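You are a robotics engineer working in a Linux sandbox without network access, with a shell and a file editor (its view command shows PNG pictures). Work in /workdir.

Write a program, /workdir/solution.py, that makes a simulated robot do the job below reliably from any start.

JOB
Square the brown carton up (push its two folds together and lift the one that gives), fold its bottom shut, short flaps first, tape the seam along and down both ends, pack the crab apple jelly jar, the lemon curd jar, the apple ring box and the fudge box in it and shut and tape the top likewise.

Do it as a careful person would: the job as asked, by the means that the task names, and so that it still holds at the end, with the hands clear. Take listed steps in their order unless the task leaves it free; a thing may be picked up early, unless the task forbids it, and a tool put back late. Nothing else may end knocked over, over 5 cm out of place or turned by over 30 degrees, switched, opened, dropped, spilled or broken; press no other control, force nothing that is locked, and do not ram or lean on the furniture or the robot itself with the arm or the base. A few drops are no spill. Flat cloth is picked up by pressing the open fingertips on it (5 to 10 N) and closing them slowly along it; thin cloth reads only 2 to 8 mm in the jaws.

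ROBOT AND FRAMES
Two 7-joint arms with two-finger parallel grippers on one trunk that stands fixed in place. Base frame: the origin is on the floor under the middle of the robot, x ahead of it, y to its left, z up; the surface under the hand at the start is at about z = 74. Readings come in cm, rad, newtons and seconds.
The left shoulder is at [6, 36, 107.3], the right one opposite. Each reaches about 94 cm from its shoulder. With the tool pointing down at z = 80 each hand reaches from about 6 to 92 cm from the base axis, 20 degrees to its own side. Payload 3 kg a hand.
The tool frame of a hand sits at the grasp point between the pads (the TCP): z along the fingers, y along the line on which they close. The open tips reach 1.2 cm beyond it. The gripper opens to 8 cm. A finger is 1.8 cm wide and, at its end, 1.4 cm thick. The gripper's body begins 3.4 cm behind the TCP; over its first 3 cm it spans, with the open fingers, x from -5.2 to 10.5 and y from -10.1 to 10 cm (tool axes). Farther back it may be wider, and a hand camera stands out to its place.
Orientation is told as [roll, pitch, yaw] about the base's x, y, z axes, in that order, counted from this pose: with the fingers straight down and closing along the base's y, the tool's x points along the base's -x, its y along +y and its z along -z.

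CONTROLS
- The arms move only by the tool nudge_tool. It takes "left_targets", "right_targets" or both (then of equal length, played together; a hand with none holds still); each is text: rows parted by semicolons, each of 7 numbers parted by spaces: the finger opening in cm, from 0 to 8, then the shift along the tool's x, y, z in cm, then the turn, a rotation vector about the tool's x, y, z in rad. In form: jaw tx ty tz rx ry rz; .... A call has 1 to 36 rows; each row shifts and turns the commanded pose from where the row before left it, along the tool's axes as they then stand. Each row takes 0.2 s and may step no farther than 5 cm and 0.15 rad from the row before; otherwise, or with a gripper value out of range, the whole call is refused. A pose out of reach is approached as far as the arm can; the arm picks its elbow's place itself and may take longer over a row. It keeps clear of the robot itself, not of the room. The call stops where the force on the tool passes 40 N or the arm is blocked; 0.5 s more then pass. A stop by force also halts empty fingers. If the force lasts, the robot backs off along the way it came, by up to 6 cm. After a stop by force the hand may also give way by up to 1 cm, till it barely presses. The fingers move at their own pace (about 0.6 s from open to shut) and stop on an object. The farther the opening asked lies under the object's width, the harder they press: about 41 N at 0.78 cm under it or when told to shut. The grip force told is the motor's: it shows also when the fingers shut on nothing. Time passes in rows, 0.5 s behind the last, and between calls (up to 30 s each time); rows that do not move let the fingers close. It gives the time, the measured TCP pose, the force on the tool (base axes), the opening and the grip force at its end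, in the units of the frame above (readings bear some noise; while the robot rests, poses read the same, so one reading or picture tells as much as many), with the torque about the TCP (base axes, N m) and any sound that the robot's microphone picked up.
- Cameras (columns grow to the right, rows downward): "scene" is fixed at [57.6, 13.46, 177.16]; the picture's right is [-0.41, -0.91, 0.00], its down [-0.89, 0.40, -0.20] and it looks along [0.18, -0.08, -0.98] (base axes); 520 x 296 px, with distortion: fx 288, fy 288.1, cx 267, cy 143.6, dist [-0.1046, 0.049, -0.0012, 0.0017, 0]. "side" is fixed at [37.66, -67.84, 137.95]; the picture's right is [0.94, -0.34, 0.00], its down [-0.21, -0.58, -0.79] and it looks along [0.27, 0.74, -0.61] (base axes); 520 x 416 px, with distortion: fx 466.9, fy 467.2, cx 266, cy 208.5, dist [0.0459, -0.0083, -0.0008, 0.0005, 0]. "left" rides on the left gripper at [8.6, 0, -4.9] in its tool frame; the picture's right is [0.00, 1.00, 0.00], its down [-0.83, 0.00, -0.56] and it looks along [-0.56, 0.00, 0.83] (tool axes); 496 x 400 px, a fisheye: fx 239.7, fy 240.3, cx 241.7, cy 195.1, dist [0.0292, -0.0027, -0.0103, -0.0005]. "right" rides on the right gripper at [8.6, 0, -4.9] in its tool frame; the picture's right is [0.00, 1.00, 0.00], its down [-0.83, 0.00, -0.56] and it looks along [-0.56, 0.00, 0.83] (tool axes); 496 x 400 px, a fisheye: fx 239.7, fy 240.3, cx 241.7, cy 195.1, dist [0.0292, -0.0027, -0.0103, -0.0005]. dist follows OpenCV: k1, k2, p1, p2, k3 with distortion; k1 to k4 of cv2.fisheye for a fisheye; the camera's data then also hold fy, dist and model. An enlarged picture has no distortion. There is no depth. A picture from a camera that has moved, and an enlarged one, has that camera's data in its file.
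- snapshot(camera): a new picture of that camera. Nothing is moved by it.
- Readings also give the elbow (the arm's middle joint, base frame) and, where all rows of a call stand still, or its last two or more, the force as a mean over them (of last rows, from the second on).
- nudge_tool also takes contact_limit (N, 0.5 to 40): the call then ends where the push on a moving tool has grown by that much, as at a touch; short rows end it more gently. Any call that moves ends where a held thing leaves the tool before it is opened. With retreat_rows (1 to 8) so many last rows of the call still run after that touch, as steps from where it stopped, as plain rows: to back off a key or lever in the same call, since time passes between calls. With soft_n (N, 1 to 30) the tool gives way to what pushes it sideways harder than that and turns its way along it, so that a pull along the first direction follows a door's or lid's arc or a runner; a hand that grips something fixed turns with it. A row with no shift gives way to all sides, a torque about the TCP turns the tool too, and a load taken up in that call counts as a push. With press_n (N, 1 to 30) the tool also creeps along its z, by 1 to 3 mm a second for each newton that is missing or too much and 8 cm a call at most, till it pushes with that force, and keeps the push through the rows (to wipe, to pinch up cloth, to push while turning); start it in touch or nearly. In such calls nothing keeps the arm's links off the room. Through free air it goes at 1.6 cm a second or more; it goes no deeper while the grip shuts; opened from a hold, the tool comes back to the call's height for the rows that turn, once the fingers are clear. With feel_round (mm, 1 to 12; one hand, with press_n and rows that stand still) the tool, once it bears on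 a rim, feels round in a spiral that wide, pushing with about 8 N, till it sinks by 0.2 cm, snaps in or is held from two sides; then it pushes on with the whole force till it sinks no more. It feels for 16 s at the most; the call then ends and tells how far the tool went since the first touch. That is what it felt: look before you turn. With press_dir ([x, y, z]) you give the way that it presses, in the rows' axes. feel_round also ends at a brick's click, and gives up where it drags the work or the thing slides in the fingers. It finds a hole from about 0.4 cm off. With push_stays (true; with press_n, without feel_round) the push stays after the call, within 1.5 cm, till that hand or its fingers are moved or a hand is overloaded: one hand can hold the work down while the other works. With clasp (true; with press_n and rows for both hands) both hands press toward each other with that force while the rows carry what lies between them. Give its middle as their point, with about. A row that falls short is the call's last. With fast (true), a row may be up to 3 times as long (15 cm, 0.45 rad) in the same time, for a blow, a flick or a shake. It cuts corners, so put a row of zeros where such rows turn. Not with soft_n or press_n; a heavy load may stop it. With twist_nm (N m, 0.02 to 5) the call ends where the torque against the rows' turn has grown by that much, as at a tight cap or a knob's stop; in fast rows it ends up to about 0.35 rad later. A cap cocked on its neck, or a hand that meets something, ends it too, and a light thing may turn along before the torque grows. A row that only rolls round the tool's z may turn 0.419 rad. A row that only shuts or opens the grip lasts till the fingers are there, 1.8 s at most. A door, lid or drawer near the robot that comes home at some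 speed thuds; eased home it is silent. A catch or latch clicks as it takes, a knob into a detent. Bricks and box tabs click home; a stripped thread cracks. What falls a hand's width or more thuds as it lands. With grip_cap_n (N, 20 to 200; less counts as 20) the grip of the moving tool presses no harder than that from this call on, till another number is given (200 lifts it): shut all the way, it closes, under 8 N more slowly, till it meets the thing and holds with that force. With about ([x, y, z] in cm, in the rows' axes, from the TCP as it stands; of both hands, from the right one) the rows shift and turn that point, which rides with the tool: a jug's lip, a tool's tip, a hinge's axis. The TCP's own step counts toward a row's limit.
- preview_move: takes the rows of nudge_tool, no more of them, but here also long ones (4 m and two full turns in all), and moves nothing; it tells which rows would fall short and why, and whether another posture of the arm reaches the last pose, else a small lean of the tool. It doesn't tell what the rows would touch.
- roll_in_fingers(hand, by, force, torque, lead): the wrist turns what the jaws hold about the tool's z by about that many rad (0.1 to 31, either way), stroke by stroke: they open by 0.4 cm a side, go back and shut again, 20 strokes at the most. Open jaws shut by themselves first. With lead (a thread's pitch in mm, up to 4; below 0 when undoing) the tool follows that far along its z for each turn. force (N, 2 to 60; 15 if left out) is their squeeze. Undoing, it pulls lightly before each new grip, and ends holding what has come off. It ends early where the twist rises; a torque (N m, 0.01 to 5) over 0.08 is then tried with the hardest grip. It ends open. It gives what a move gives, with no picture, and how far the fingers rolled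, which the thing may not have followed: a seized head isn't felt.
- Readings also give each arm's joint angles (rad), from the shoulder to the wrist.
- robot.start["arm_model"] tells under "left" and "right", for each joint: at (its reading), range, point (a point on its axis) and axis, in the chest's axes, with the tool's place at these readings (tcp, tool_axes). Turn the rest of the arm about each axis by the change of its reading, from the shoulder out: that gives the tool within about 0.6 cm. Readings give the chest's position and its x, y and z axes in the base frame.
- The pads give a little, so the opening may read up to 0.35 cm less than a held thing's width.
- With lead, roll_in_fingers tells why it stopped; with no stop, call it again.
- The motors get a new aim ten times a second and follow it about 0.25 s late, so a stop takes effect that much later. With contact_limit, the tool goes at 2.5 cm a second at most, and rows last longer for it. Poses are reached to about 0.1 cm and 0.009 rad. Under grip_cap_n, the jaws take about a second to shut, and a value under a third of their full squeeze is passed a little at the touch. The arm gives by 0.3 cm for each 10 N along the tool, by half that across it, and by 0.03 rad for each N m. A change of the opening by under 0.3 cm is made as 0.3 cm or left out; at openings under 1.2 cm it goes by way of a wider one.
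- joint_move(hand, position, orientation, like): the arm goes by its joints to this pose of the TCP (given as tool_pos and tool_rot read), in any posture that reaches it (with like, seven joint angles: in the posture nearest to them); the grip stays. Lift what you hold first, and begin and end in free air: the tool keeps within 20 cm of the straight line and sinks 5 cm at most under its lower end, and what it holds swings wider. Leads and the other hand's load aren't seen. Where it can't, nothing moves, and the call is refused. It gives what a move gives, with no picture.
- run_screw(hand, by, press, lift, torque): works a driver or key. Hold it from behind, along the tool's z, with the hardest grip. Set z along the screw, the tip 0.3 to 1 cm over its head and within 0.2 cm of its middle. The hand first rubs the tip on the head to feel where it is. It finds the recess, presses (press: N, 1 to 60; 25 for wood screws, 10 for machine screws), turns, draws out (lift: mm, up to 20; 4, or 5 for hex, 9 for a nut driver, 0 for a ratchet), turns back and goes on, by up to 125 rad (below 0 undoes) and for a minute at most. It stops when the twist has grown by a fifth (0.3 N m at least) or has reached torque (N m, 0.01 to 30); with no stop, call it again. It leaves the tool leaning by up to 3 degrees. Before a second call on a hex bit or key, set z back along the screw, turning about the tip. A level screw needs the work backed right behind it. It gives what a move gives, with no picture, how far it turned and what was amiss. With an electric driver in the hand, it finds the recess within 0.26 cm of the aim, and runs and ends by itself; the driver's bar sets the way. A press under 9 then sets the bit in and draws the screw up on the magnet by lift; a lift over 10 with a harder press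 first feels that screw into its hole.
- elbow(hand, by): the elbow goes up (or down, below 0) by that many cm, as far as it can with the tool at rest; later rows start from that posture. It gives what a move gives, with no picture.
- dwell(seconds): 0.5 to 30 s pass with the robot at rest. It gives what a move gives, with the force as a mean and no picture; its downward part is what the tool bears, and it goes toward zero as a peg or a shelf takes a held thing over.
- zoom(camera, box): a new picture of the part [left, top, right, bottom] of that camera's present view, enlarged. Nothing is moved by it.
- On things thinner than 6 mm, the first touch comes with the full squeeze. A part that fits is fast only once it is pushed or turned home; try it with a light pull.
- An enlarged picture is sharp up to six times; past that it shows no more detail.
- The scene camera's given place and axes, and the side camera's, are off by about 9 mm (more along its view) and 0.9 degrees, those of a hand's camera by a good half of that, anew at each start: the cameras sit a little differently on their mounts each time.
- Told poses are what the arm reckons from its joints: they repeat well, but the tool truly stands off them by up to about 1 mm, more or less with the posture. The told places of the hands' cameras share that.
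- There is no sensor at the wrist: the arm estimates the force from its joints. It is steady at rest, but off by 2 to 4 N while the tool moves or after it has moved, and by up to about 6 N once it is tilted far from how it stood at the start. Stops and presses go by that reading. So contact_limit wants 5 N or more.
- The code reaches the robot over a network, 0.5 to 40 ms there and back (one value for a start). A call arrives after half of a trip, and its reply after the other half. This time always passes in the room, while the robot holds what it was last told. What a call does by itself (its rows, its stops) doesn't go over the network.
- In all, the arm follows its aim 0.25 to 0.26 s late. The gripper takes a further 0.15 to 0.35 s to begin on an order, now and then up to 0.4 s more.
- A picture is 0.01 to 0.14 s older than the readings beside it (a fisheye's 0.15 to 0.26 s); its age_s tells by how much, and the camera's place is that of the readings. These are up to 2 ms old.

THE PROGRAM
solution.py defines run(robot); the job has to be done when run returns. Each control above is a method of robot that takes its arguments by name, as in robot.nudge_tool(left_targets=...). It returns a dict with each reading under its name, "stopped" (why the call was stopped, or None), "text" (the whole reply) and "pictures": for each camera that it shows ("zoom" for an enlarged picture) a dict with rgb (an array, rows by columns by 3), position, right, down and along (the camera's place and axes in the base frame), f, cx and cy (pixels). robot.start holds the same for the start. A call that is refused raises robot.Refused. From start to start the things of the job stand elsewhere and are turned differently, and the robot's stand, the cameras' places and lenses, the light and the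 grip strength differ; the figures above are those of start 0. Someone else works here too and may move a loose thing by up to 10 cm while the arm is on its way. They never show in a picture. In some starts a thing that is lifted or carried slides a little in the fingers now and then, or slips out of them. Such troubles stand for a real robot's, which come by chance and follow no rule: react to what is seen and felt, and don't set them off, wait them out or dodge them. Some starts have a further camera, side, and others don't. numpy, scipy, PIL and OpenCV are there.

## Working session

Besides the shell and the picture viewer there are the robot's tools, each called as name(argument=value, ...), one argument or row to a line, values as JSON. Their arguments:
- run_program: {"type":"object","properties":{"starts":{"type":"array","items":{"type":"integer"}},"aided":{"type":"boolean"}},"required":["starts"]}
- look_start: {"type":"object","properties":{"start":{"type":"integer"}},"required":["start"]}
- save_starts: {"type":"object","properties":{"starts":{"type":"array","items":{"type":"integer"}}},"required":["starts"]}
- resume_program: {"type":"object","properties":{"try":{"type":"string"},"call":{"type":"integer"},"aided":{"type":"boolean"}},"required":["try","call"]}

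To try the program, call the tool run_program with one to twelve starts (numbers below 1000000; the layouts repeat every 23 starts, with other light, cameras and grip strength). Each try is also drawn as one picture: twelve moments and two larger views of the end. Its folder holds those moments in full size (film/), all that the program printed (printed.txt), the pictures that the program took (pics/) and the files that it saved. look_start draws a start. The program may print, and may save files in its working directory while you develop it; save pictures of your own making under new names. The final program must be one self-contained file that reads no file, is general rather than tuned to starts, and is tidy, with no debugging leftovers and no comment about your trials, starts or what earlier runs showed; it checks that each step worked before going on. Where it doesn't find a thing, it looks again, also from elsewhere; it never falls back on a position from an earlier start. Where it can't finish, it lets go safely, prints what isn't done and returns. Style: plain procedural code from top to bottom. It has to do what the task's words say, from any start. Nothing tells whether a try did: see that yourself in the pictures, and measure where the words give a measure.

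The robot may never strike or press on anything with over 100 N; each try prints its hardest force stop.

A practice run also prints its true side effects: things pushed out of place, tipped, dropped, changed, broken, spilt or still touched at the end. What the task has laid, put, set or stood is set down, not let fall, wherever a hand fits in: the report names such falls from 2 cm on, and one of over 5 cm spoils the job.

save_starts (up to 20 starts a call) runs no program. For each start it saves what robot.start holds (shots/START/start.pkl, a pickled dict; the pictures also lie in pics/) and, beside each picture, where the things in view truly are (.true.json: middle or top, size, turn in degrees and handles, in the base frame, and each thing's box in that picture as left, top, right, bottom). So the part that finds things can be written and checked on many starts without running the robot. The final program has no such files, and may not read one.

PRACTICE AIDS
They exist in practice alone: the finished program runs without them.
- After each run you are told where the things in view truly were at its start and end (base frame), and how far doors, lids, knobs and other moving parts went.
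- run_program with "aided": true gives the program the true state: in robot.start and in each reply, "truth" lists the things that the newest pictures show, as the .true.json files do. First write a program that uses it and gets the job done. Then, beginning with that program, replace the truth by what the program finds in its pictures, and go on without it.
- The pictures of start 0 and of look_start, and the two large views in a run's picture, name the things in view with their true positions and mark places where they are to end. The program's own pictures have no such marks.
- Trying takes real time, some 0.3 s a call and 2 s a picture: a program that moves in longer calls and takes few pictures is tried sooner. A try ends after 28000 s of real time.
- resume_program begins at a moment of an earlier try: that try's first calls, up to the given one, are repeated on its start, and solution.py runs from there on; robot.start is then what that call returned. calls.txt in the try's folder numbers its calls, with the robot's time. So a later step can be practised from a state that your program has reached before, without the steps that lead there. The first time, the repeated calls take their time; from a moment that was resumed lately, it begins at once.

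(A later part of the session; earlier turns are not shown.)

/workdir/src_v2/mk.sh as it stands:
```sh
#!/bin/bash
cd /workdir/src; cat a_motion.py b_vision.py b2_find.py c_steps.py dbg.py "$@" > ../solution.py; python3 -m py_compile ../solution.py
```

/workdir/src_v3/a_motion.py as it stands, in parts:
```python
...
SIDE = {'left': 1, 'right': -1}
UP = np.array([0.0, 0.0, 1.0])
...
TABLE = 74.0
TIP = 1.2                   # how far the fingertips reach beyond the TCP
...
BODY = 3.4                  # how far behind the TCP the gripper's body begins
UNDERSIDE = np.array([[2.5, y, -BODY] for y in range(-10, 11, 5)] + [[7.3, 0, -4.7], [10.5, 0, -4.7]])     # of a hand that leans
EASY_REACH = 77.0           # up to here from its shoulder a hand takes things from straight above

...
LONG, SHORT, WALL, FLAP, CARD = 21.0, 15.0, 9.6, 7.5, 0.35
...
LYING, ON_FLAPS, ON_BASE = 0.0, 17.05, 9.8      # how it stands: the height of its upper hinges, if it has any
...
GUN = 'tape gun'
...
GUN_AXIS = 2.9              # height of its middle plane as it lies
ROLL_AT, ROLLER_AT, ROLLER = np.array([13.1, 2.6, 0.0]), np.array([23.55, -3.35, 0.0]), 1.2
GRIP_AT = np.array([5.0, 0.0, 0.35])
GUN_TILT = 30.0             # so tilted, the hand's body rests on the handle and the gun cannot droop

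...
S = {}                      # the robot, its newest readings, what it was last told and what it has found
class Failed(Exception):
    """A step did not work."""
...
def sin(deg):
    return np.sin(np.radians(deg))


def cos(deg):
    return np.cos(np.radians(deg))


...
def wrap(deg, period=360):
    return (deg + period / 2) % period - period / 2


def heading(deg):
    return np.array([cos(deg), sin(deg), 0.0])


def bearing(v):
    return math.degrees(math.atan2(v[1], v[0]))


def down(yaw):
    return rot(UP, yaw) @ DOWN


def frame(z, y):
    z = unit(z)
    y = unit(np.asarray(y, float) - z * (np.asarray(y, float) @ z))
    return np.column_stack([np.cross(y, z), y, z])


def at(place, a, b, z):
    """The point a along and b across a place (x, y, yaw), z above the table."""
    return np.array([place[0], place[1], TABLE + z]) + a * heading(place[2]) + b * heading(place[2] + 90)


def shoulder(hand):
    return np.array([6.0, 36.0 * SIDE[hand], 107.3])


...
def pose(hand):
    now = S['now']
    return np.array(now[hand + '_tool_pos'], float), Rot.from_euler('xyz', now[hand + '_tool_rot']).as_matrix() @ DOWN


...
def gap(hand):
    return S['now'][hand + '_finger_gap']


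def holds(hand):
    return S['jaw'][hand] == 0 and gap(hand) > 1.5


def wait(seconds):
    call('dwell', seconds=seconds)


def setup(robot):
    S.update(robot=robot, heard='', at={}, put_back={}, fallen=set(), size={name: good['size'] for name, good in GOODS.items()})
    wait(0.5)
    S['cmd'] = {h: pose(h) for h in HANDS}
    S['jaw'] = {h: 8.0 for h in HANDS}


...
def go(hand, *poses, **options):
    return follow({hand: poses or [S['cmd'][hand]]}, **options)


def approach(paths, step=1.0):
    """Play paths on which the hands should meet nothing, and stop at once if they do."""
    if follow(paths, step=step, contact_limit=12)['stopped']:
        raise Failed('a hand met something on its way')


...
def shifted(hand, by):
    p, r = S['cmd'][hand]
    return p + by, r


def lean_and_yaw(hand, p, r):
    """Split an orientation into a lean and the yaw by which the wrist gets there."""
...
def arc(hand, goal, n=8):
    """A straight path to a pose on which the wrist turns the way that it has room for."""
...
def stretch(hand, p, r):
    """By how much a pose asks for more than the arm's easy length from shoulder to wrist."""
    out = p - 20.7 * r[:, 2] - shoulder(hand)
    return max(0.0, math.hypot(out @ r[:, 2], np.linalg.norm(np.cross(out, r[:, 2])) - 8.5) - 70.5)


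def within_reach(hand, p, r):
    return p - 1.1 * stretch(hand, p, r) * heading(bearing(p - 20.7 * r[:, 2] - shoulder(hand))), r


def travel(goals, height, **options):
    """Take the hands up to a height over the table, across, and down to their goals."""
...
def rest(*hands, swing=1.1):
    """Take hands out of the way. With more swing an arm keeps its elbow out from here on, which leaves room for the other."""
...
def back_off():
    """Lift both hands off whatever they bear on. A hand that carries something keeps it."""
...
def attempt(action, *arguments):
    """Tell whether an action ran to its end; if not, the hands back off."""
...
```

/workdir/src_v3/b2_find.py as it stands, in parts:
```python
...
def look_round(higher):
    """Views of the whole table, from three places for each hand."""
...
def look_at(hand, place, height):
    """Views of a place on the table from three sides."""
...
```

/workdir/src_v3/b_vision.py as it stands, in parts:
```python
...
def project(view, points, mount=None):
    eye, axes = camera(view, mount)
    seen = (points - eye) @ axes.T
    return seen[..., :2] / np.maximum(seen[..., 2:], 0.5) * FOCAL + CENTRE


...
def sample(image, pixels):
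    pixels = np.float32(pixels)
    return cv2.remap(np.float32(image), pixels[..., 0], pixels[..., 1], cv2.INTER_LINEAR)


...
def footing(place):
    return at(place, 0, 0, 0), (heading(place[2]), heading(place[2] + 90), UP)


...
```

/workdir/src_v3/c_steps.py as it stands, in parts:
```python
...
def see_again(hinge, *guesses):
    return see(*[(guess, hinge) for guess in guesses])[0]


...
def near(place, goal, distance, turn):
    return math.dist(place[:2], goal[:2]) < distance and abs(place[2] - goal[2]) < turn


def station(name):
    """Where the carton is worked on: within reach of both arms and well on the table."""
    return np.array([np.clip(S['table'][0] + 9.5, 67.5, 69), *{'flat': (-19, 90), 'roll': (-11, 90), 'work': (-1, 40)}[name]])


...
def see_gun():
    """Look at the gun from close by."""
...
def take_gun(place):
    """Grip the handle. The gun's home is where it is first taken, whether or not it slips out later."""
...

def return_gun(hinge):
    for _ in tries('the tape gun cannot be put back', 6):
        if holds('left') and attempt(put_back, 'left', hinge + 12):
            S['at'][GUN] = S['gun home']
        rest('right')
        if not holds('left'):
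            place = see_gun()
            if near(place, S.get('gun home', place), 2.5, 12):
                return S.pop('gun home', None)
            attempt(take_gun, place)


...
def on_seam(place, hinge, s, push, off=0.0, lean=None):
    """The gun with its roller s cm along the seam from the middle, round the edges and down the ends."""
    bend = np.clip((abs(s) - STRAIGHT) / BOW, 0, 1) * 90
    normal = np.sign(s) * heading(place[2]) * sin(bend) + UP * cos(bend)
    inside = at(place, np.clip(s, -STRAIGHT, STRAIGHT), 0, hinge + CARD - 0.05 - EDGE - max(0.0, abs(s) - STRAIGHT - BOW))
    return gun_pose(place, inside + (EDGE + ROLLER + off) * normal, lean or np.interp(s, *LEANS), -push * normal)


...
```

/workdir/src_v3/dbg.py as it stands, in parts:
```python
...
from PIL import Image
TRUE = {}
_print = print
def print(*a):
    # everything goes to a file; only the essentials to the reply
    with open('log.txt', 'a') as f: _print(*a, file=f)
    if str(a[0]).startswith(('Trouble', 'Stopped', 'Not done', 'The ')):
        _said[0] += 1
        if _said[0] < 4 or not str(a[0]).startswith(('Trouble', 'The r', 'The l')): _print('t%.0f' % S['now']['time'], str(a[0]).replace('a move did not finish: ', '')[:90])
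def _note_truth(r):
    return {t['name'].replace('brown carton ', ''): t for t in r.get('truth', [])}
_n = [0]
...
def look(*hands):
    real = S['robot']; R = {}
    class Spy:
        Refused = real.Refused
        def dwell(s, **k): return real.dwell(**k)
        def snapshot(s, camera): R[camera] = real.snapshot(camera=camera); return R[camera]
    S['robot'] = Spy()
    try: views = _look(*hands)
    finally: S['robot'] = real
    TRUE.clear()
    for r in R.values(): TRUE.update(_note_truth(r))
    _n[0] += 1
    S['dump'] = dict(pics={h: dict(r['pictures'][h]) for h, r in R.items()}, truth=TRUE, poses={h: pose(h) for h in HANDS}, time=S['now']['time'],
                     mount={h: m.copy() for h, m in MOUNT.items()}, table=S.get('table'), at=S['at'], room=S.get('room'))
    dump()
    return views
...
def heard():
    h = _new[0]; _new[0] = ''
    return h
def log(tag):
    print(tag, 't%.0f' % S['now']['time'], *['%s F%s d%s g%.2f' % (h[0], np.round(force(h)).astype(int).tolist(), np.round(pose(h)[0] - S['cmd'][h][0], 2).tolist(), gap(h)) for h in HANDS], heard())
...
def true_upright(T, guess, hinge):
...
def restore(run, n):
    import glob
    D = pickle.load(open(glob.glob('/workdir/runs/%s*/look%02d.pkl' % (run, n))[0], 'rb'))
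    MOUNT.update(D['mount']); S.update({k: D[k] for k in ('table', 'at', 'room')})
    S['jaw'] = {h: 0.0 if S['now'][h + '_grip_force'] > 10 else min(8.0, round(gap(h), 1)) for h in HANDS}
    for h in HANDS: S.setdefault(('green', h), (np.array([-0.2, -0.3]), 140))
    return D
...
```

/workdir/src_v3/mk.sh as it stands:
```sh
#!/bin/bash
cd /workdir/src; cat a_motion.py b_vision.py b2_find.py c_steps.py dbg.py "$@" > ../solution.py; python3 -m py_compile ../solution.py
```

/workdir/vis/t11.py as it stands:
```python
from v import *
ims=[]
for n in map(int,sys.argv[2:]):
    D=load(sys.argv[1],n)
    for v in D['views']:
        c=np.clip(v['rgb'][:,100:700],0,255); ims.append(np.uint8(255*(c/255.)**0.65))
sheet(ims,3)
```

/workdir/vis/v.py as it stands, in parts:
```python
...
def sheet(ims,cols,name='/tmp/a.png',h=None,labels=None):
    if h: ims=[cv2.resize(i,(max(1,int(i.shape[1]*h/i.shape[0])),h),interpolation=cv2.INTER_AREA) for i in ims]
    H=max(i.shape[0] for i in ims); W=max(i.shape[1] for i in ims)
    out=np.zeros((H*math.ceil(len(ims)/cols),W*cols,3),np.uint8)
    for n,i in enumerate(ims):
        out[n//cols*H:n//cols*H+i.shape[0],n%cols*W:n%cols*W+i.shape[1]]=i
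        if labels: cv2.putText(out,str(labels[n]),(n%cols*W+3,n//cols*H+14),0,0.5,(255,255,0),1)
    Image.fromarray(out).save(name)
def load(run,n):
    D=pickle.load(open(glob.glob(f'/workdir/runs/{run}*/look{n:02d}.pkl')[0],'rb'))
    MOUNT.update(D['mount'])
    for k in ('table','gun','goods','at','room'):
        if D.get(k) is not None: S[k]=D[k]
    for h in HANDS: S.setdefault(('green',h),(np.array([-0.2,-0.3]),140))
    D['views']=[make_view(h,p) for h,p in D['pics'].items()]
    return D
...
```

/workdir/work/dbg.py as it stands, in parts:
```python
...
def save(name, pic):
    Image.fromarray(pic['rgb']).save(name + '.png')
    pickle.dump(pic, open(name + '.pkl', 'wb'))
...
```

View /tmp/a.png

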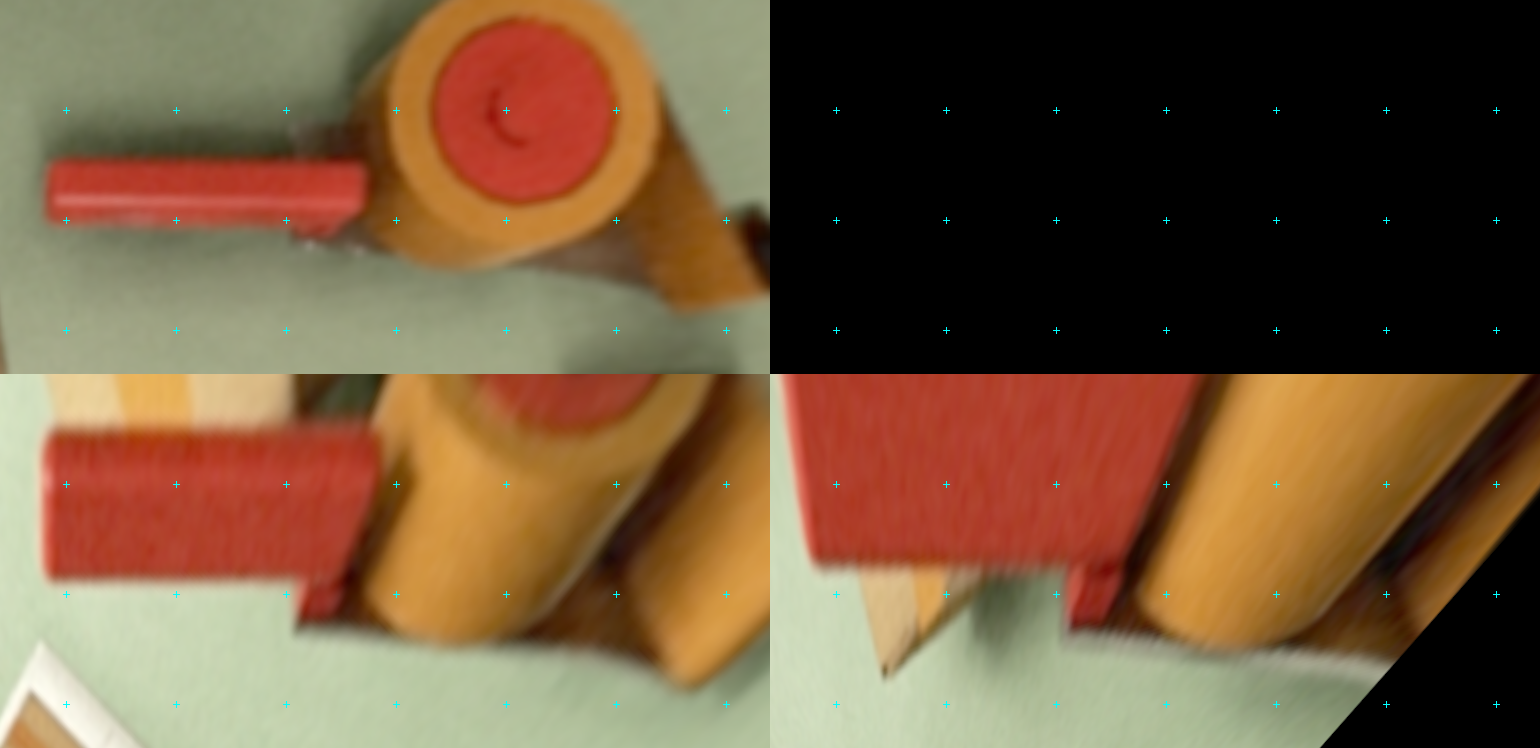

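```bash
cd /workdir; cat src/t11.py; grep -n "take_gun\|hold_down\|tape<seal" runs/072_start130/joints.txt | cut -c1-40 | head -14; awk '$2>326 && $2<348' runs/072_start130/calls.txt | tr '\n' ';'; grep "^look 13\|^look 35" runs/072_start130/log.txt | cut -c1-100;  awk '$2>874 && $2<896' runs/072_start130/calls.txt | tr '\n' ';'
```

```text
def run(robot):
    setup(robot); restore('067_start116', 36)
    S['roller'] = np.array([18.57, -3.35, -0.35]); S['gun gap'] = 2.2
    q = np.array([67.7, -1.0, 38.5, 2.5, 90, 90, 90, 90]); hinge = ON_BASE
    def steady(off):
        return on_long_face(q, hinge, -1, 90, 1.8, off, -2.0, lean=38)
    def roll(first, last):
        way = np.linspace(first, last, round((last - first) * 2.5) + 1)[1:]
        go('left', *[on_seam(q, hinge, s, np.interp(s, *PUSHES)) for s in way], turn=0.05)
    end = STRAIGHT + BOW - EDGE + TAIL
    travel({'right': steady(4)}, hinge + 8, jaw=8)
    for off in (0.4, 0.2, 0, -0.2, -0.4, -0.6):
        go('right', steady(off), step=0.8); log('steady %.1f' % off)
    go('left', *[on_seam(q, hinge, s, 0, off, LEANS[1][0]) for s, off in ((-9, 5), (-12, 3), (-end, 2))], step=3, turn=0.1)
    go('left', on_seam(q, hinge, -end, 11), step=0.4)
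    glog('near wall', q, hinge)
    for s in np.arange(-end + 0.25, -14.5, 0.25):
        go('left', on_seam(q, hinge, s, 11)); print('depth %.2f' % (5.0 - end - s), heard())
    roll(s, 12.0)
    glog('corner', q, hinge); log('')
    roll(12.0, 15)
    glog('far', q, hinge); log('')
    for s in np.arange(15.25, end + 0.8, 0.25):
        go('left', on_seam(q, hinge, s, 16)); print('depth %.2f' % (5.0 - end + s), heard())
    go('left', on_seam(q, hinge, s, 6, lean=40), turn=0.04)
    glog('cut', q, hinge)
111:t309 rest<tape<seal l [-0.02, -0.12,
113:t314 rest<tape<seal l [-0.02, -0.12,
116:t323 take_gun<tape<seal l [-0.4, 0.5
117:t326 approach<take_gun<tape l [-0.32
118:t327 take_gun<tape<seal l [-0.31, 0.
119:t330 travel<hold_down<tape l [-0.31,
120:t333 hold_down<tape<seal l [-0.31, 0
121:t335 hold_down<tape<seal l [-0.31, 0
122:t336 hold_down<tape<seal l [-0.31, 0
123:t337 tape<seal l [-0.35, 0.62, 0.21,
124:t345 travel<tape<seal l [-0.42, 0.44
128:t350 tack<tape<seal l [-0.37, 0.74, 
129:t353 tack<tape<seal l [-0.33, 0.62, 
130:t354 tack<tape<seal l [-0.33, 0.62, 
142 327.3 s nudge_tool;143 330.1 s nudge_tool;144 332.9 s nudge_tool;145 334.6 s nudge_tool;146 335.7 s nudge_tool;147 337.1 s nudge_tool;148 344.7 s nudge_tool;149 345.8 s nudge_tool;150 346.5 s nudge_tool;151 347.3 s nudge_tool;look 13 t302 upright [67.8, -0.7, 35.0, -2.6, 87.3, 51.5, 88.2, 52.0] err [0.2, -0.0, 0.2, -0.0, -1.
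look 35 t850 upright [67.8, -1.3, 41.2, 2.2, 87.8, 38.9, 87.8, 39.7] err [0.1, 0.0, -0.2, 0.2, -0.6,
371 875.2 s nudge_tool;372 878.9 s nudge_tool;373 881.6 s nudge_tool;374 883.5 s nudge_tool;375 884.6 s nudge_tool;376 886.0 s nudge_tool;377 893.4 s nudge_tool;378 894.5 s nudge_tool;379 895.3 s nudge_tool;
```

```bash
cd /workdir; python3 - <<'E'
p='src/c_steps.py'; s=open(p).read()
new='''def end_grip(hand, gun, q, hinge):
    """The hand's pose on the end of a fallen gun's handle, with its camera where it has the most room, and that room to the carton."""
    def room(r):
        points = (end + HAND @ r.T - at(q, 0, 0, 0)) @ np.array(footing(q)[1]).T
        return (abs(points) - [LONG / 2, SHORT / 2, hinge + FLAP * cos(min(q[4:]))]).max(axis=1).min()

    origin, (u, v, w) = gun
    end, jaws = origin + END_AT * u, v if abs(v[2]) < 0.8 else w
    easy = heading(bearing(end - shoulder(hand)) - 57 * SIDE[hand])
    r = max((frame(jaws[2] * jaws - UP, side * jaws) for side in (1, -1)), key=lambda r: min(room(r), 2.5) - 0.3 * r[:, 0] @ easy)
    return end, r, room(r)


def right_gun(hand, gun, p, r, place):
    """Lift a fallen gun by the end of its handle, so that it swings down between the fingers, and lay it down on its plate.

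    If it can only be gripped the other way, it does not swing that way, and it is first stood on its roll with the handle up."""
    def laying(angle, behind):
        lean = np.interp(angle, [20, 70], [0, 50])
        spot = at(place, END_AT - behind + 1.25 * HANG * (1 - cos(angle)), 0, HANG * sin(angle) + GUN_AXIS * cos(angle))
        return within_reach(hand, spot, frame(sin(lean) * heading(place[2]) - cos(lean) * UP, across * heading(place[2] + 90)))

    sides = gun[1][1:] @ r[:, 1]
    across, last = np.sign(sides.sum()), 0 if abs(sides[0]) > 0.5 else 38
    travel({hand: (p - 7 * r[:, 2], r)}, 32, jaw=6)
    approach({hand: [(p, r)]})
    go(hand, jaw=0, grip_cap_n=20)
    log('end grip')
    if not holds(hand):
        raise Failed('the handle is not between the fingers')
    top = max(gun[0][2] + ROLLER_AT @ gun[1][:, 2] - TABLE + HANG + 4, HANG + 9)
    go(hand, within_reach(hand, np.array([*p[:2], TABLE + top]), down(lean_and_yaw(hand, p, r)[1])), step=1.5)
    glog('hanging', place, 0)
    travel({hand: laying(80, 5)}, top, step=2.5, turn=0.1)
    glog('tilted', place, 0)
    go(hand, *[laying(angle, 5) for angle in np.linspace(80, last, 12)], laying(last, 0), step=1.5)
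    glog('laid', place, 0)
    go(hand, jaw=6)
    go(hand, shifted(hand, 12 * UP))


def return_gun(hinge):'''
s=s.replace('def return_gun(hinge):',new)
open(p,'w').write(s)
p='src/a_motion.py'; s=open(p).read()
s=s.replace('''GUN_TILT = 30.0 ''','''END_AT, HANG = -4.3, 28.5   # where its handle's end is gripped, and how far it hangs down from there
GUN_TILT = 30.0 ''')
s=s.replace('''EASY_REACH = 77.0''','''HAND = np.array([[x, y, -BODY] for x in (-2.5, 2.5) for y in range(-10, 11, 5)] + [[-5.2, 0, -4.3], [7.3, 0, -4.7], [10.5, 0, -4.7], [0, -4.4, TIP], [0, 4.4, TIP]])
EASY_REACH = 77.0''')
open(p,'w').write(s)
E
cat >> src/dbg.py <<'E'


def true_gun(g):
    from scipy.optimize import least_squares
    H, C = np.array(g['handles'][0]), np.array(g['centre'])
    half = (g['foot_top_z'][1] - g['foot_top_z'][0]) / 2 if 'foot_top_z' in g else 2.9
    def res(w):
        R = Rot.from_rotvec(w).as_matrix()
        return [*(R @ [9.39, 1.79, 0] - (C - H)), (R[2, 2] - cos(g.get('tilt', 0))) * 5, abs(R[2]) @ [30.7, 12.5, 5.8] / 2 - half, wrap(bearing(R[:, 0]) - g['yaw']) / 20]
    best = min((least_squares(res, r.as_rotvec()) for r in Rot.random(25, random_state=1)), key=lambda o: o.cost)
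    return H, Rot.from_rotvec(best.x).as_matrix().T
def gun_text(gun):
    return 'H %s yaw/pitch/roll %s' % (np.round(gun[0] - TABLE * UP, 1).tolist(), np.int32(Rot.from_matrix(gun[1].T).as_euler('ZYX', degrees=True)).tolist())
E
cat > src/t13.py <<'E'

def glog(tag, q, hinge):
    g = _note_truth(S['robot'].snapshot(camera='left')).get('red tape gun') or _note_truth(S['robot'].snapshot(camera='scene')).get('red tape gun')
    print(tag, g and gun_text(true_gun(g)), 'TCP', np.round(pose('left')[0] - TABLE * UP, 1).tolist(), 'g%.2f' % gap('left'), heard())

def run(robot):
    setup(robot); D = restore('072_start130', 14)
    hinge, q, home = ON_FLAPS, np.array([67.8, -0.7, 35.0, -2.6, 87.3, 51.5, 88.2, 52.0]), S['at'][GUN]
    S['roller'], S['gun home'] = ROLLER_AT - GRIP_AT, home
    for n, part in enumerate((0.55, 1.0, 0.35, 0.8, 0.65, 0.9, 0.45, 0.72)):
        try:
            if not holds('left'):
                rest('left', swing=0.1); take_gun(see_gun()); go('left', shifted('left', 3 * UP), step=1.0)
            go('left', (np.array([*S['cmd']['left'][0][:2], TABLE + hinge + 12]), S['cmd']['left'][1]))
            go('left', *arc('left', on_seam(q, hinge, 3, 0, 4 if n == 1 else 9, 20), 20)[:round(part * 20)], step=3.5, turn=0.12)
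            go('left', jaw=6); wait(1.5); back_off()
            for k in range(3):
                T = {}
                for eye in range(1):
                    look_round(6); T.update(TRUE)
                T.update(_note_truth(robot.snapshot(camera='scene')))
                gun = true_gun(T['red tape gun']); t = true_upright(T, q, hinge); q = q if t is None else t
                print('drop', n, part, 'look', _n[0], gun_text(gun), np.round(q).tolist(), heard())
                if gun[1][2, 2] > 0.98 and abs(bearing(gun[1][0])) < 25 and gun[0][1] > 25:
                    S['at'][GUN] = np.array([*gun[0][:2], bearing(gun[1][0])]); break
                look_at('left', [*(gun[0] + 5 * gun[1][0])[:2], 0], 36)
                p, r, room = end_grip('left', gun, q, hinge)
                print('room %.1f stretch %.1f' % (room, stretch('left', p, r)))
                rest()
                if room < 1.5:
                    goal = station('roll') - [0, 4, 0] if p[1] > q[1] else station('roll') + [0, 23, 0]
                    attempt(drag, q, goal, hinge + 0.45, 9); q = see_again(hinge, [*goal, *q[3:]], q); rest()
                else:
                    attempt(right_gun, 'left', gun, p, r, home)
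            if not near(q, station('work'), 4, 12):
                attempt(drag, q, station('work'), hinge + 0.45, 9); q = see_again(hinge, [*station('work'), *q[3:]], q); rest('right')
        except Failed as e:
            print('Stopped', e); break
E
src/mk.sh t13.py
```

```text
(no output)
```

resume_program(
  try="072_start130",
  call=147,
  aided=true,
)

```text
start 130: the program crashed; ended at 430 s after 59 calls; force stops 0; side effects: none; picture: runs/073_start130/film.png
truly, at the start (base frame, cm): crab apple jelly jar middle [67.2, 23.6, 77.1], turned 135.0 degrees; brown carton inside top [63.2, 5.1, 81.8], turned -89.0 degrees; lemon curd jar middle [65.3, -22.9, 77.1], turned 74.0 degrees; apple ring box middle [80.9, 26.3, 77.0], turned 2.0 degrees; fudge box middle [68.0, -36.1, 76.0], turned -109.0 degrees; brown carton left bottom flap middle [59.1, 8.0, 74.8], turned to 0.0 degrees (shut 90.0, open 0.0); brown carton right bottom flap middle [59.5, -13.0, 74.4], turned to -0.0 degrees (shut 90.0, open 0.0); brown carton left wall middle [67.4, 8.2, 74.8], turned to 2.0 degrees (shut 90.0, open 0.0); brown carton back bottom flap middle [59.1, -10.0, 75.1], turned to 0.0 degrees (shut 90.0, open 0.0); brown carton back wall middle [67.7, -9.8, 75.1], turned to 178.0 degrees (shut 90.0, open 0.0); brown carton front bottom flap middle [58.8, 5.0, 74.2], turned to 0.0 degrees (shut 90.0, open 0.0); red tape gun middle [71.1, 41.5, 76.9], turned -9.0 degrees; brown carton back top flap middle [76.3, -9.7, 75.1], turned to 0.0 degrees (shut 90.0, open 0.0); brown carton left top flap middle [75.6, 8.3, 74.8], turned to 0.0 degrees (shut 90.0, open 0.0); brown carton front top flap middle [76.0, 5.3, 74.2], turned to 0.0 degrees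 (shut 90.0, open 0.0)
truly, at the end (base frame, cm): brown carton middle [62.9, 5.3, 86.4], turned -145.0 degrees; crab apple jelly jar middle [69.0, 57.1, 77.1], turned 167.0 degrees; brown carton inside top [67.2, -1.0, 90.6], turned -145.0 degrees; lemon curd jar middle [65.0, -50.0, 77.1], turned 51.0 degrees; apple ring box middle [95.5, 33.8, 77.0], turned 2.0 degrees; fudge box middle [78.0, -50.0, 76.0], turned 180.0 degrees; brown carton back bottom flap middle [69.4, -5.1, 93.5], turned to 52.8 degrees (shut 90.0, open 0.0); brown carton front bottom flap middle [64.6, 2.8, 93.5], turned to 53.0 degrees (shut 90.0, open 0.0); brown carton left bottom flap middle [72.5, 2.9, 90.9], turned to 88.7 degrees (shut 90.0, open 0.0); brown carton back wall middle [71.1, -7.6, 86.4], turned to 92.5 degrees (shut 90.0, open 0.0); brown carton right bottom flap middle [61.4, -5.2, 90.9], turned to 88.7 degrees (shut 90.0, open 0.0); brown carton left wall middle [75.8, 4.9, 86.4], turned to 87.5 degrees (shut 90.0, open 0.0); brown carton right wall middle [58.2, -7.3, 86.4], turned to 87.5 degrees (shut 90.0, open 0.0); brown carton back top flap middle [71.1, -7.6, 77.8], turned to 1.4 degrees (shut 90.0, open 0.0); brown carton left top flap middle [75.8, 4.9, 78.2], turned to 0.0 degrees (shut 90.0, open 0.0); brown carton front top flap middle [62.9, 5.2, 77.8], turned to 1.4 degrees (shut 90.0, open 0.0)
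truly, parts that move: brown carton left bottom flap turns from 90 (shut) to 0 (open) degrees: 0 at the start, 0 to 114.1 on the way, 88.7 at the end; brown carton right bottom flap turns from 90 (shut) to 0 (open) degrees: -0 at the start, -0 to 118.3 on the way, 88.7 at the end; brown carton left wall turns from 90 (shut) to 0 (open) degrees: 2 at the start, 2 to 135 on the way, 87.5 at the end; brown carton back bottom flap turns from 90 (shut) to 0 (open) degrees: 0 at the start, -1.5 to 90.3 on the way, 52.8 at the end; brown carton back wall turns from 90 (shut) to 0 (open) degrees: 178 at the start, 45 to 178 on the way, 92.5 at the end; brown carton front bottom flap turns from 90 (shut) to 0 (open) degrees: 0 at the start, -1.7 to 90.3 on the way, 53 at the end; brown carton back top flap turns from 90 (shut) to 0 (open) degrees: 0 at the start, -1.6 to 1.6 on the way, 1.4 at the end; brown carton left top flap turns from 90 (shut) to 0 (open) degrees: 0 at the start, 0 to 0 on the way, 0 at the end
Traceback (most recent call last):
  File "solution.py", line 1645, in run
    gun = true_gun(T['red tape gun']); t = true_upright(T, q, hinge); q = q if t is None else t
                   ~^^^^^^^^^^^^^^^^
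KeyError: 'red tape gun'
```

```bash
cd /workdir; cat runs/073_start130/log.txt | cut -c1-200
```

```text
drop 0 0.55 look 3 H [55.3, 16.2, 1.9] yaw/pitch/roll [26, -4, 178] [67.0, -1.0, 35.0, -2.0, 89.0, 53.0, 89.0, 53.0]  thud
room 3.9 stretch 0.0
end grip t395 l F[-2, -1, 0] d[-0.11, -0.02, -0.0] g2.21 r F[0, 1, -1] d[0.0, -0.03, 0.01] g7.97 
hanging H [52.1, 14.7, 32.5] yaw/pitch/roll [25, 77, -179] TCP [51.5, 14.3, 37.6] g2.21 
tilted H [83.5, 37.8, 24.0] yaw/pitch/roll [-18, 74, -9] TCP [81.4, 38.2, 29.1] g2.26 
laid H [62.5, 40.9, 2.7] yaw/pitch/roll [-8, -1, 1] TCP [57.1, 41.6, 3.1] g2.21 
```

View /workdir/runs/073_start130/film.png

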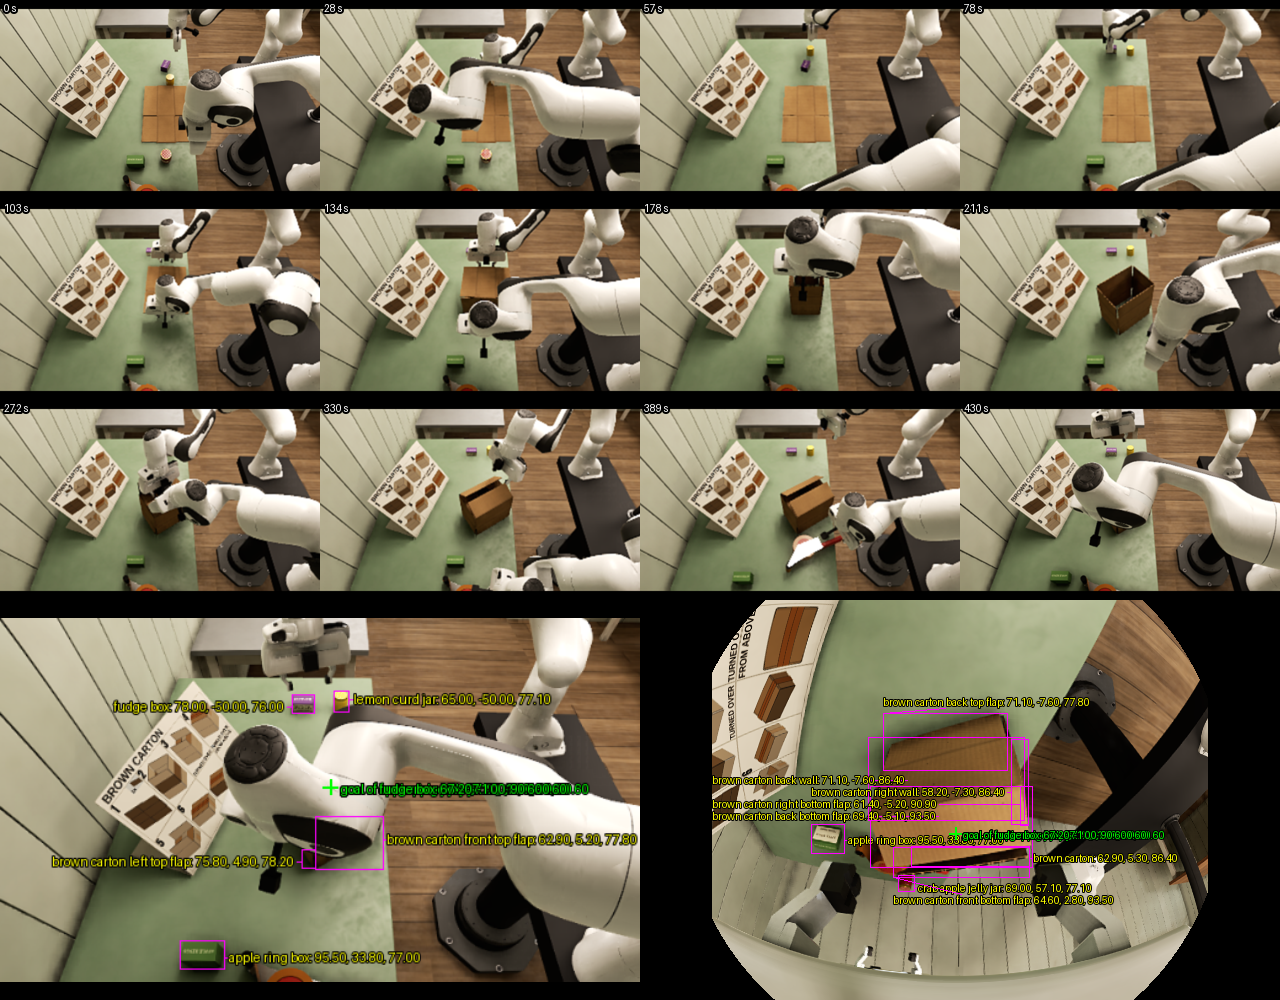

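```bash
cd /workdir; python3 - <<'E'
p='src/dbg.py'; s=open(p).read()
s=s.replace("    for r in R.values(): TRUE.update(_note_truth(r))\n","    for r in R.values(): TRUE.update(_note_truth(r))\n    ALL.update(TRUE)\n")
s=s.replace("TRUE = {}\n","TRUE = {}; ALL = {}\n")
open(p,'w').write(s)
p='src/t13.py'; s=open(p).read()
s=s.replace('''                T = {}
                for eye in range(1):
                    look_round(6); T.update(TRUE)
''','''                ALL.clear(); look_round(6); T = ALL
''').replace("(0.55, 1.0, 0.35, 0.8, 0.65, 0.9, 0.45, 0.72)","(1.0, 0.35, 0.8, 0.65, 0.9, 0.45, 0.72, 0.55)").replace("4 if n == 1 else 9","4 if n == 0 else 9")
open(p,'w').write(s)
E
src/mk.sh t13.py; cd vis; python3 - <<'E'
from v import *
ims=[]
for n in (1,2,3,4,5,6):
    D=load('073_start130',n); ims.append(np.uint8(np.clip(D['views'][0]['rgb'],0,255)))
sheet(ims,2,h=300)
E
```

```text
(no output)
```

View /tmp/a.png

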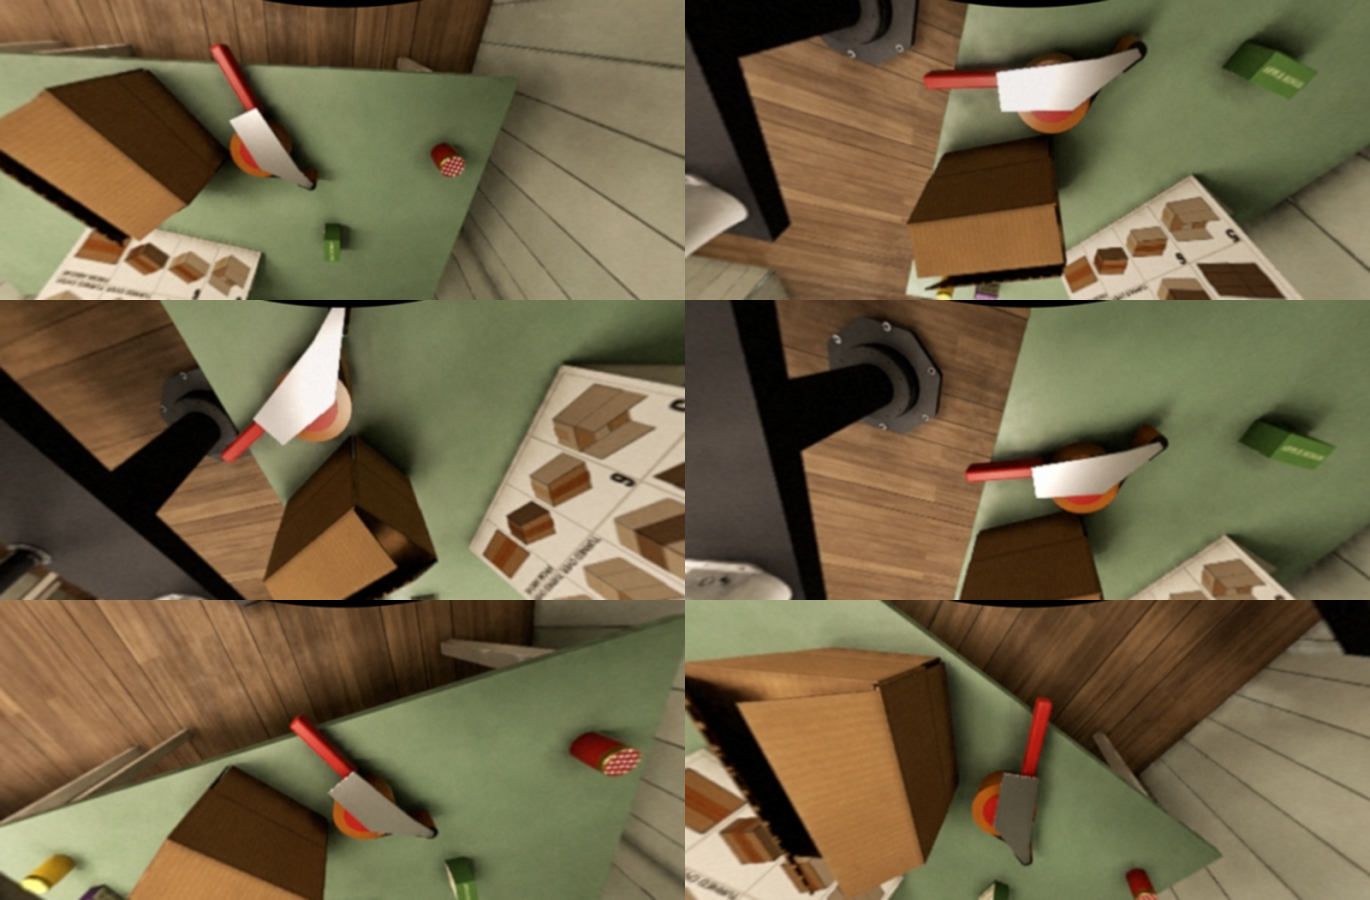

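resume_program(
  try="072_start130",
  call=147,
  aided=true,
)

```text
start 130: the program crashed; ended at 371 s after 23 calls; force stops 0; side effects: none; picture: runs/074_start130/film.png
truly, at the start (base frame, cm): crab apple jelly jar middle [67.2, 23.6, 77.1], turned 135.0 degrees; brown carton inside top [63.2, 5.1, 81.8], turned -89.0 degrees; lemon curd jar middle [65.3, -22.9, 77.1], turned 74.0 degrees; apple ring box middle [80.9, 26.3, 77.0], turned 2.0 degrees; fudge box middle [68.0, -36.1, 76.0], turned -109.0 degrees; brown carton left bottom flap middle [59.1, 8.0, 74.8], turned to 0.0 degrees (shut 90.0, open 0.0); brown carton right bottom flap middle [59.5, -13.0, 74.4], turned to -0.0 degrees (shut 90.0, open 0.0); brown carton left wall middle [67.4, 8.2, 74.8], turned to 2.0 degrees (shut 90.0, open 0.0); brown carton back bottom flap middle [59.1, -10.0, 75.1], turned to 0.0 degrees (shut 90.0, open 0.0); brown carton back wall middle [67.7, -9.8, 75.1], turned to 178.0 degrees (shut 90.0, open 0.0); brown carton front bottom flap middle [58.8, 5.0, 74.2], turned to 0.0 degrees (shut 90.0, open 0.0); red tape gun middle [71.1, 41.5, 76.9], turned -9.0 degrees; brown carton back top flap middle [76.3, -9.7, 75.1], turned to 0.0 degrees (shut 90.0, open 0.0); brown carton left top flap middle [75.6, 8.3, 74.8], turned to 0.0 degrees (shut 90.0, open 0.0); brown carton front top flap middle [76.0, 5.3, 74.2], turned to 0.0 degrees (shut 90.0, open 0.0)
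truly, at the end (base frame, cm): brown carton middle [63.6, 5.6, 86.4], turned -145.0 degrees; crab apple jelly jar middle [69.0, 57.1, 77.1], turned 167.0 degrees; brown carton inside top [68.0, -0.7, 90.6], turned -145.0 degrees; lemon curd jar middle [65.0, -50.0, 77.1], turned 51.0 degrees; apple ring box middle [80.9, 26.3, 77.0], turned 2.0 degrees; fudge box middle [78.0, -50.0, 76.0], turned 180.0 degrees; brown carton back bottom flap middle [69.7, -4.3, 91.2], turned to 90.3 degrees (shut 90.0, open 0.0); brown carton left bottom flap middle [73.3, 3.2, 90.8], turned to 90.0 degrees (shut 90.0, open 0.0); brown carton back wall middle [71.9, -7.4, 86.4], turned to 92.5 degrees (shut 90.0, open 0.0); brown carton right bottom flap middle [62.2, -5.0, 90.8], turned to 90.0 degrees (shut 90.0, open 0.0); brown carton front bottom flap middle [65.8, 2.4, 91.2], turned to 90.3 degrees (shut 90.0, open 0.0); brown carton left wall middle [76.5, 5.2, 86.4], turned to 87.5 degrees (shut 90.0, open 0.0); brown carton right wall middle [59.0, -7.1, 86.4], turned to 87.5 degrees (shut 90.0, open 0.0); brown carton back top flap middle [71.8, -7.3, 77.8], turned to 2.1 degrees (shut 90.0, open 0.0); brown carton left top flap middle [76.5, 5.2, 78.2], turned to 0.0 degrees (shut 90.0, open 0.0); brown carton front top flap middle [63.6, 5.5, 77.8], turned to 0.8 degrees (shut 90.0, open 0.0)
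truly, parts that move: brown carton left bottom flap turns from 90 (shut) to 0 (open) degrees: 0 at the start, 0 to 90 on the way, 90 at the end; brown carton right bottom flap turns from 90 (shut) to 0 (open) degrees: -0 at the start, -0 to 90 on the way, 90 at the end; brown carton left wall turns from 90 (shut) to 0 (open) degrees: 2 at the start, 2 to 87.5 on the way, 87.5 at the end; brown carton back bottom flap turns from 90 (shut) to 0 (open) degrees: 0 at the start, 0 to 90.3 on the way, 90.3 at the end; brown carton back wall turns from 90 (shut) to 0 (open) degrees: 178 at the start, 92.5 to 178 on the way, 92.5 at the end; brown carton front bottom flap turns from 90 (shut) to 0 (open) degrees: 0 at the start, 0 to 90.3 on the way, 90.3 at the end; brown carton back top flap turns from 90 (shut) to 0 (open) degrees: 0 at the start, 0 to 2.1 on the way, 2.1 at the end; brown carton left top flap turns from 90 (shut) to 0 (open) degrees: 0 at the start, 0 to 0 on the way, 0 at the end
Traceback (most recent call last):
  File "solution.py", line 1644, in run
    gun = true_gun(T['red tape gun']); t = true_upright(T, q, hinge); q = q if t is None else t
                   ~^^^^^^^^^^^^^^^^
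KeyError: 'red tape gun'
```

```bash
cd /workdir; cat runs/074_start130/log.txt | cut -c1-200; ls runs/074_start130/film; python3 - <<'E'
from PIL import Image
import glob
fs=sorted(glob.glob('/workdir/runs/074_start130/film/*.png'))[-4:]
out=Image.new('RGB',(1280,800))
for i,f in enumerate(fs): out.paste(Image.open(f).resize((640,400)),(i%2*640,i//2*400))
out.save('/tmp/a.png')
E
```

```text
00_336s.png
01_336s.png
02_355s.png
03_355s.png
04_355s.png
05_355s.png
06_371s.png
07_371s.png
08_371s.png
09_371s.png
10_371s.png
11_371s.pngcat: runs/074_start130/log.txt: No such file or directory
```

View /tmp/a.png

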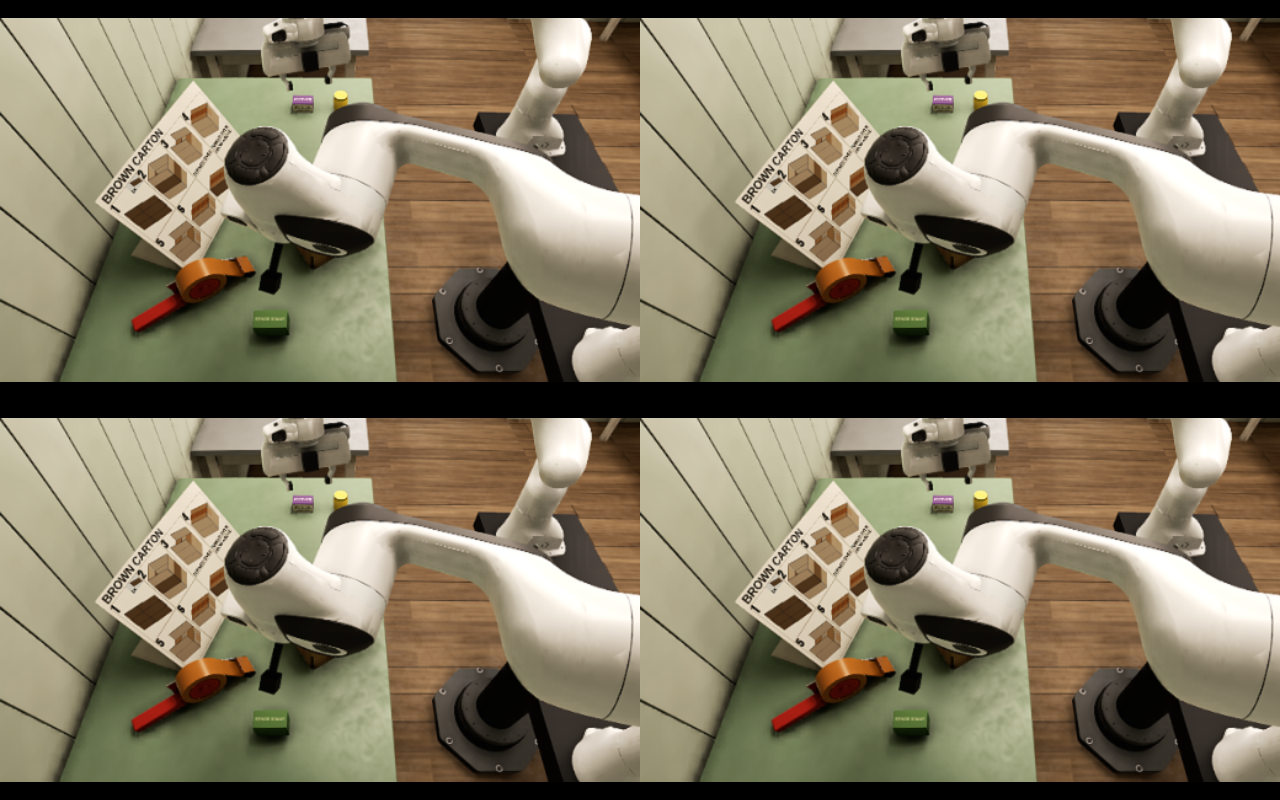

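```bash
cd /workdir/vis; python3 - <<'E'
from v import *
for n in (1,2,3):
    D=load('074_start130',n); print([k for k in D['truth'] if 'flap' not in k and 'wall' not in k], len(D['truth']))
import json
for f in sorted(glob.glob('/workdir/runs/074_start130/pics/*'))[-4:]: print(f)
E
cat ../runs/074_start130/printed.txt | tail -3
```

```text
['brown carton', 'crab apple jelly jar', 'inside', 'lemon curd jar', 'apple ring box', 'fudge box'] 11
['brown carton', 'crab apple jelly jar', 'inside', 'lemon curd jar', 'apple ring box', 'fudge box'] 16
['brown carton', 'crab apple jelly jar', 'inside', 'lemon curd jar', 'apple ring box', 'fudge box'] 16
/workdir/runs/074_start130/pics/203_right.json
/workdir/runs/074_start130/pics/203_right.png
/workdir/runs/074_start130/pics/204_scene.json
/workdir/runs/074_start130/pics/204_scene.png
    gun = true_gun(T['red tape gun']); t = true_upright(T, q, hinge); q = q if t is None else t
                   ~^^^^^^^^^^^^^^^^
KeyError: 'red tape gun'
```

```bash
cd /workdir/vis; cat > t28.py <<'E'
from v import *
exec(open('/workdir/src/dbg.py').read().split('GUN_STATE = False')[1])
ims=[]
def top(view,origin,axes,h,k=20):
    U,V=np.meshgrid(np.arange(-8,27,1/k),np.arange(10,-7,-1/k))
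    P=origin+U[...,None]*axes[0]+V[...,None]*axes[1]+h*axes[2]
    im=np.uint8(255*(np.clip(sample(view['rgb'],project(view,P)),0,255)/255)**0.8).copy()
    for u in range(-5,27,5):
        for v in range(-5,10,5): cv2.drawMarker(im,(int((u+8)*k),int((10-v)*k)),(0,255,255),0,7)
    return im
for n in (5,6):
    D=load('073_start130',n); g=true_gun(D['truth']['red tape gun']); print(gun_text(g))
    ims.append(top(D['views'][0],*g,-2.8))
for n in (1,2):
    D=load('074_start130',n); ims.append(np.uint8(np.clip(D['views'][0]['rgb'],0,255))[:,50:750])
sheet(ims,2)
E
python3 t28.py
```

```text
H [55.3, 16.2, 1.9] yaw/pitch/roll [26, -4, 178]
H [55.3, 16.2, 1.9] yaw/pitch/roll [26, -4, 178]
```

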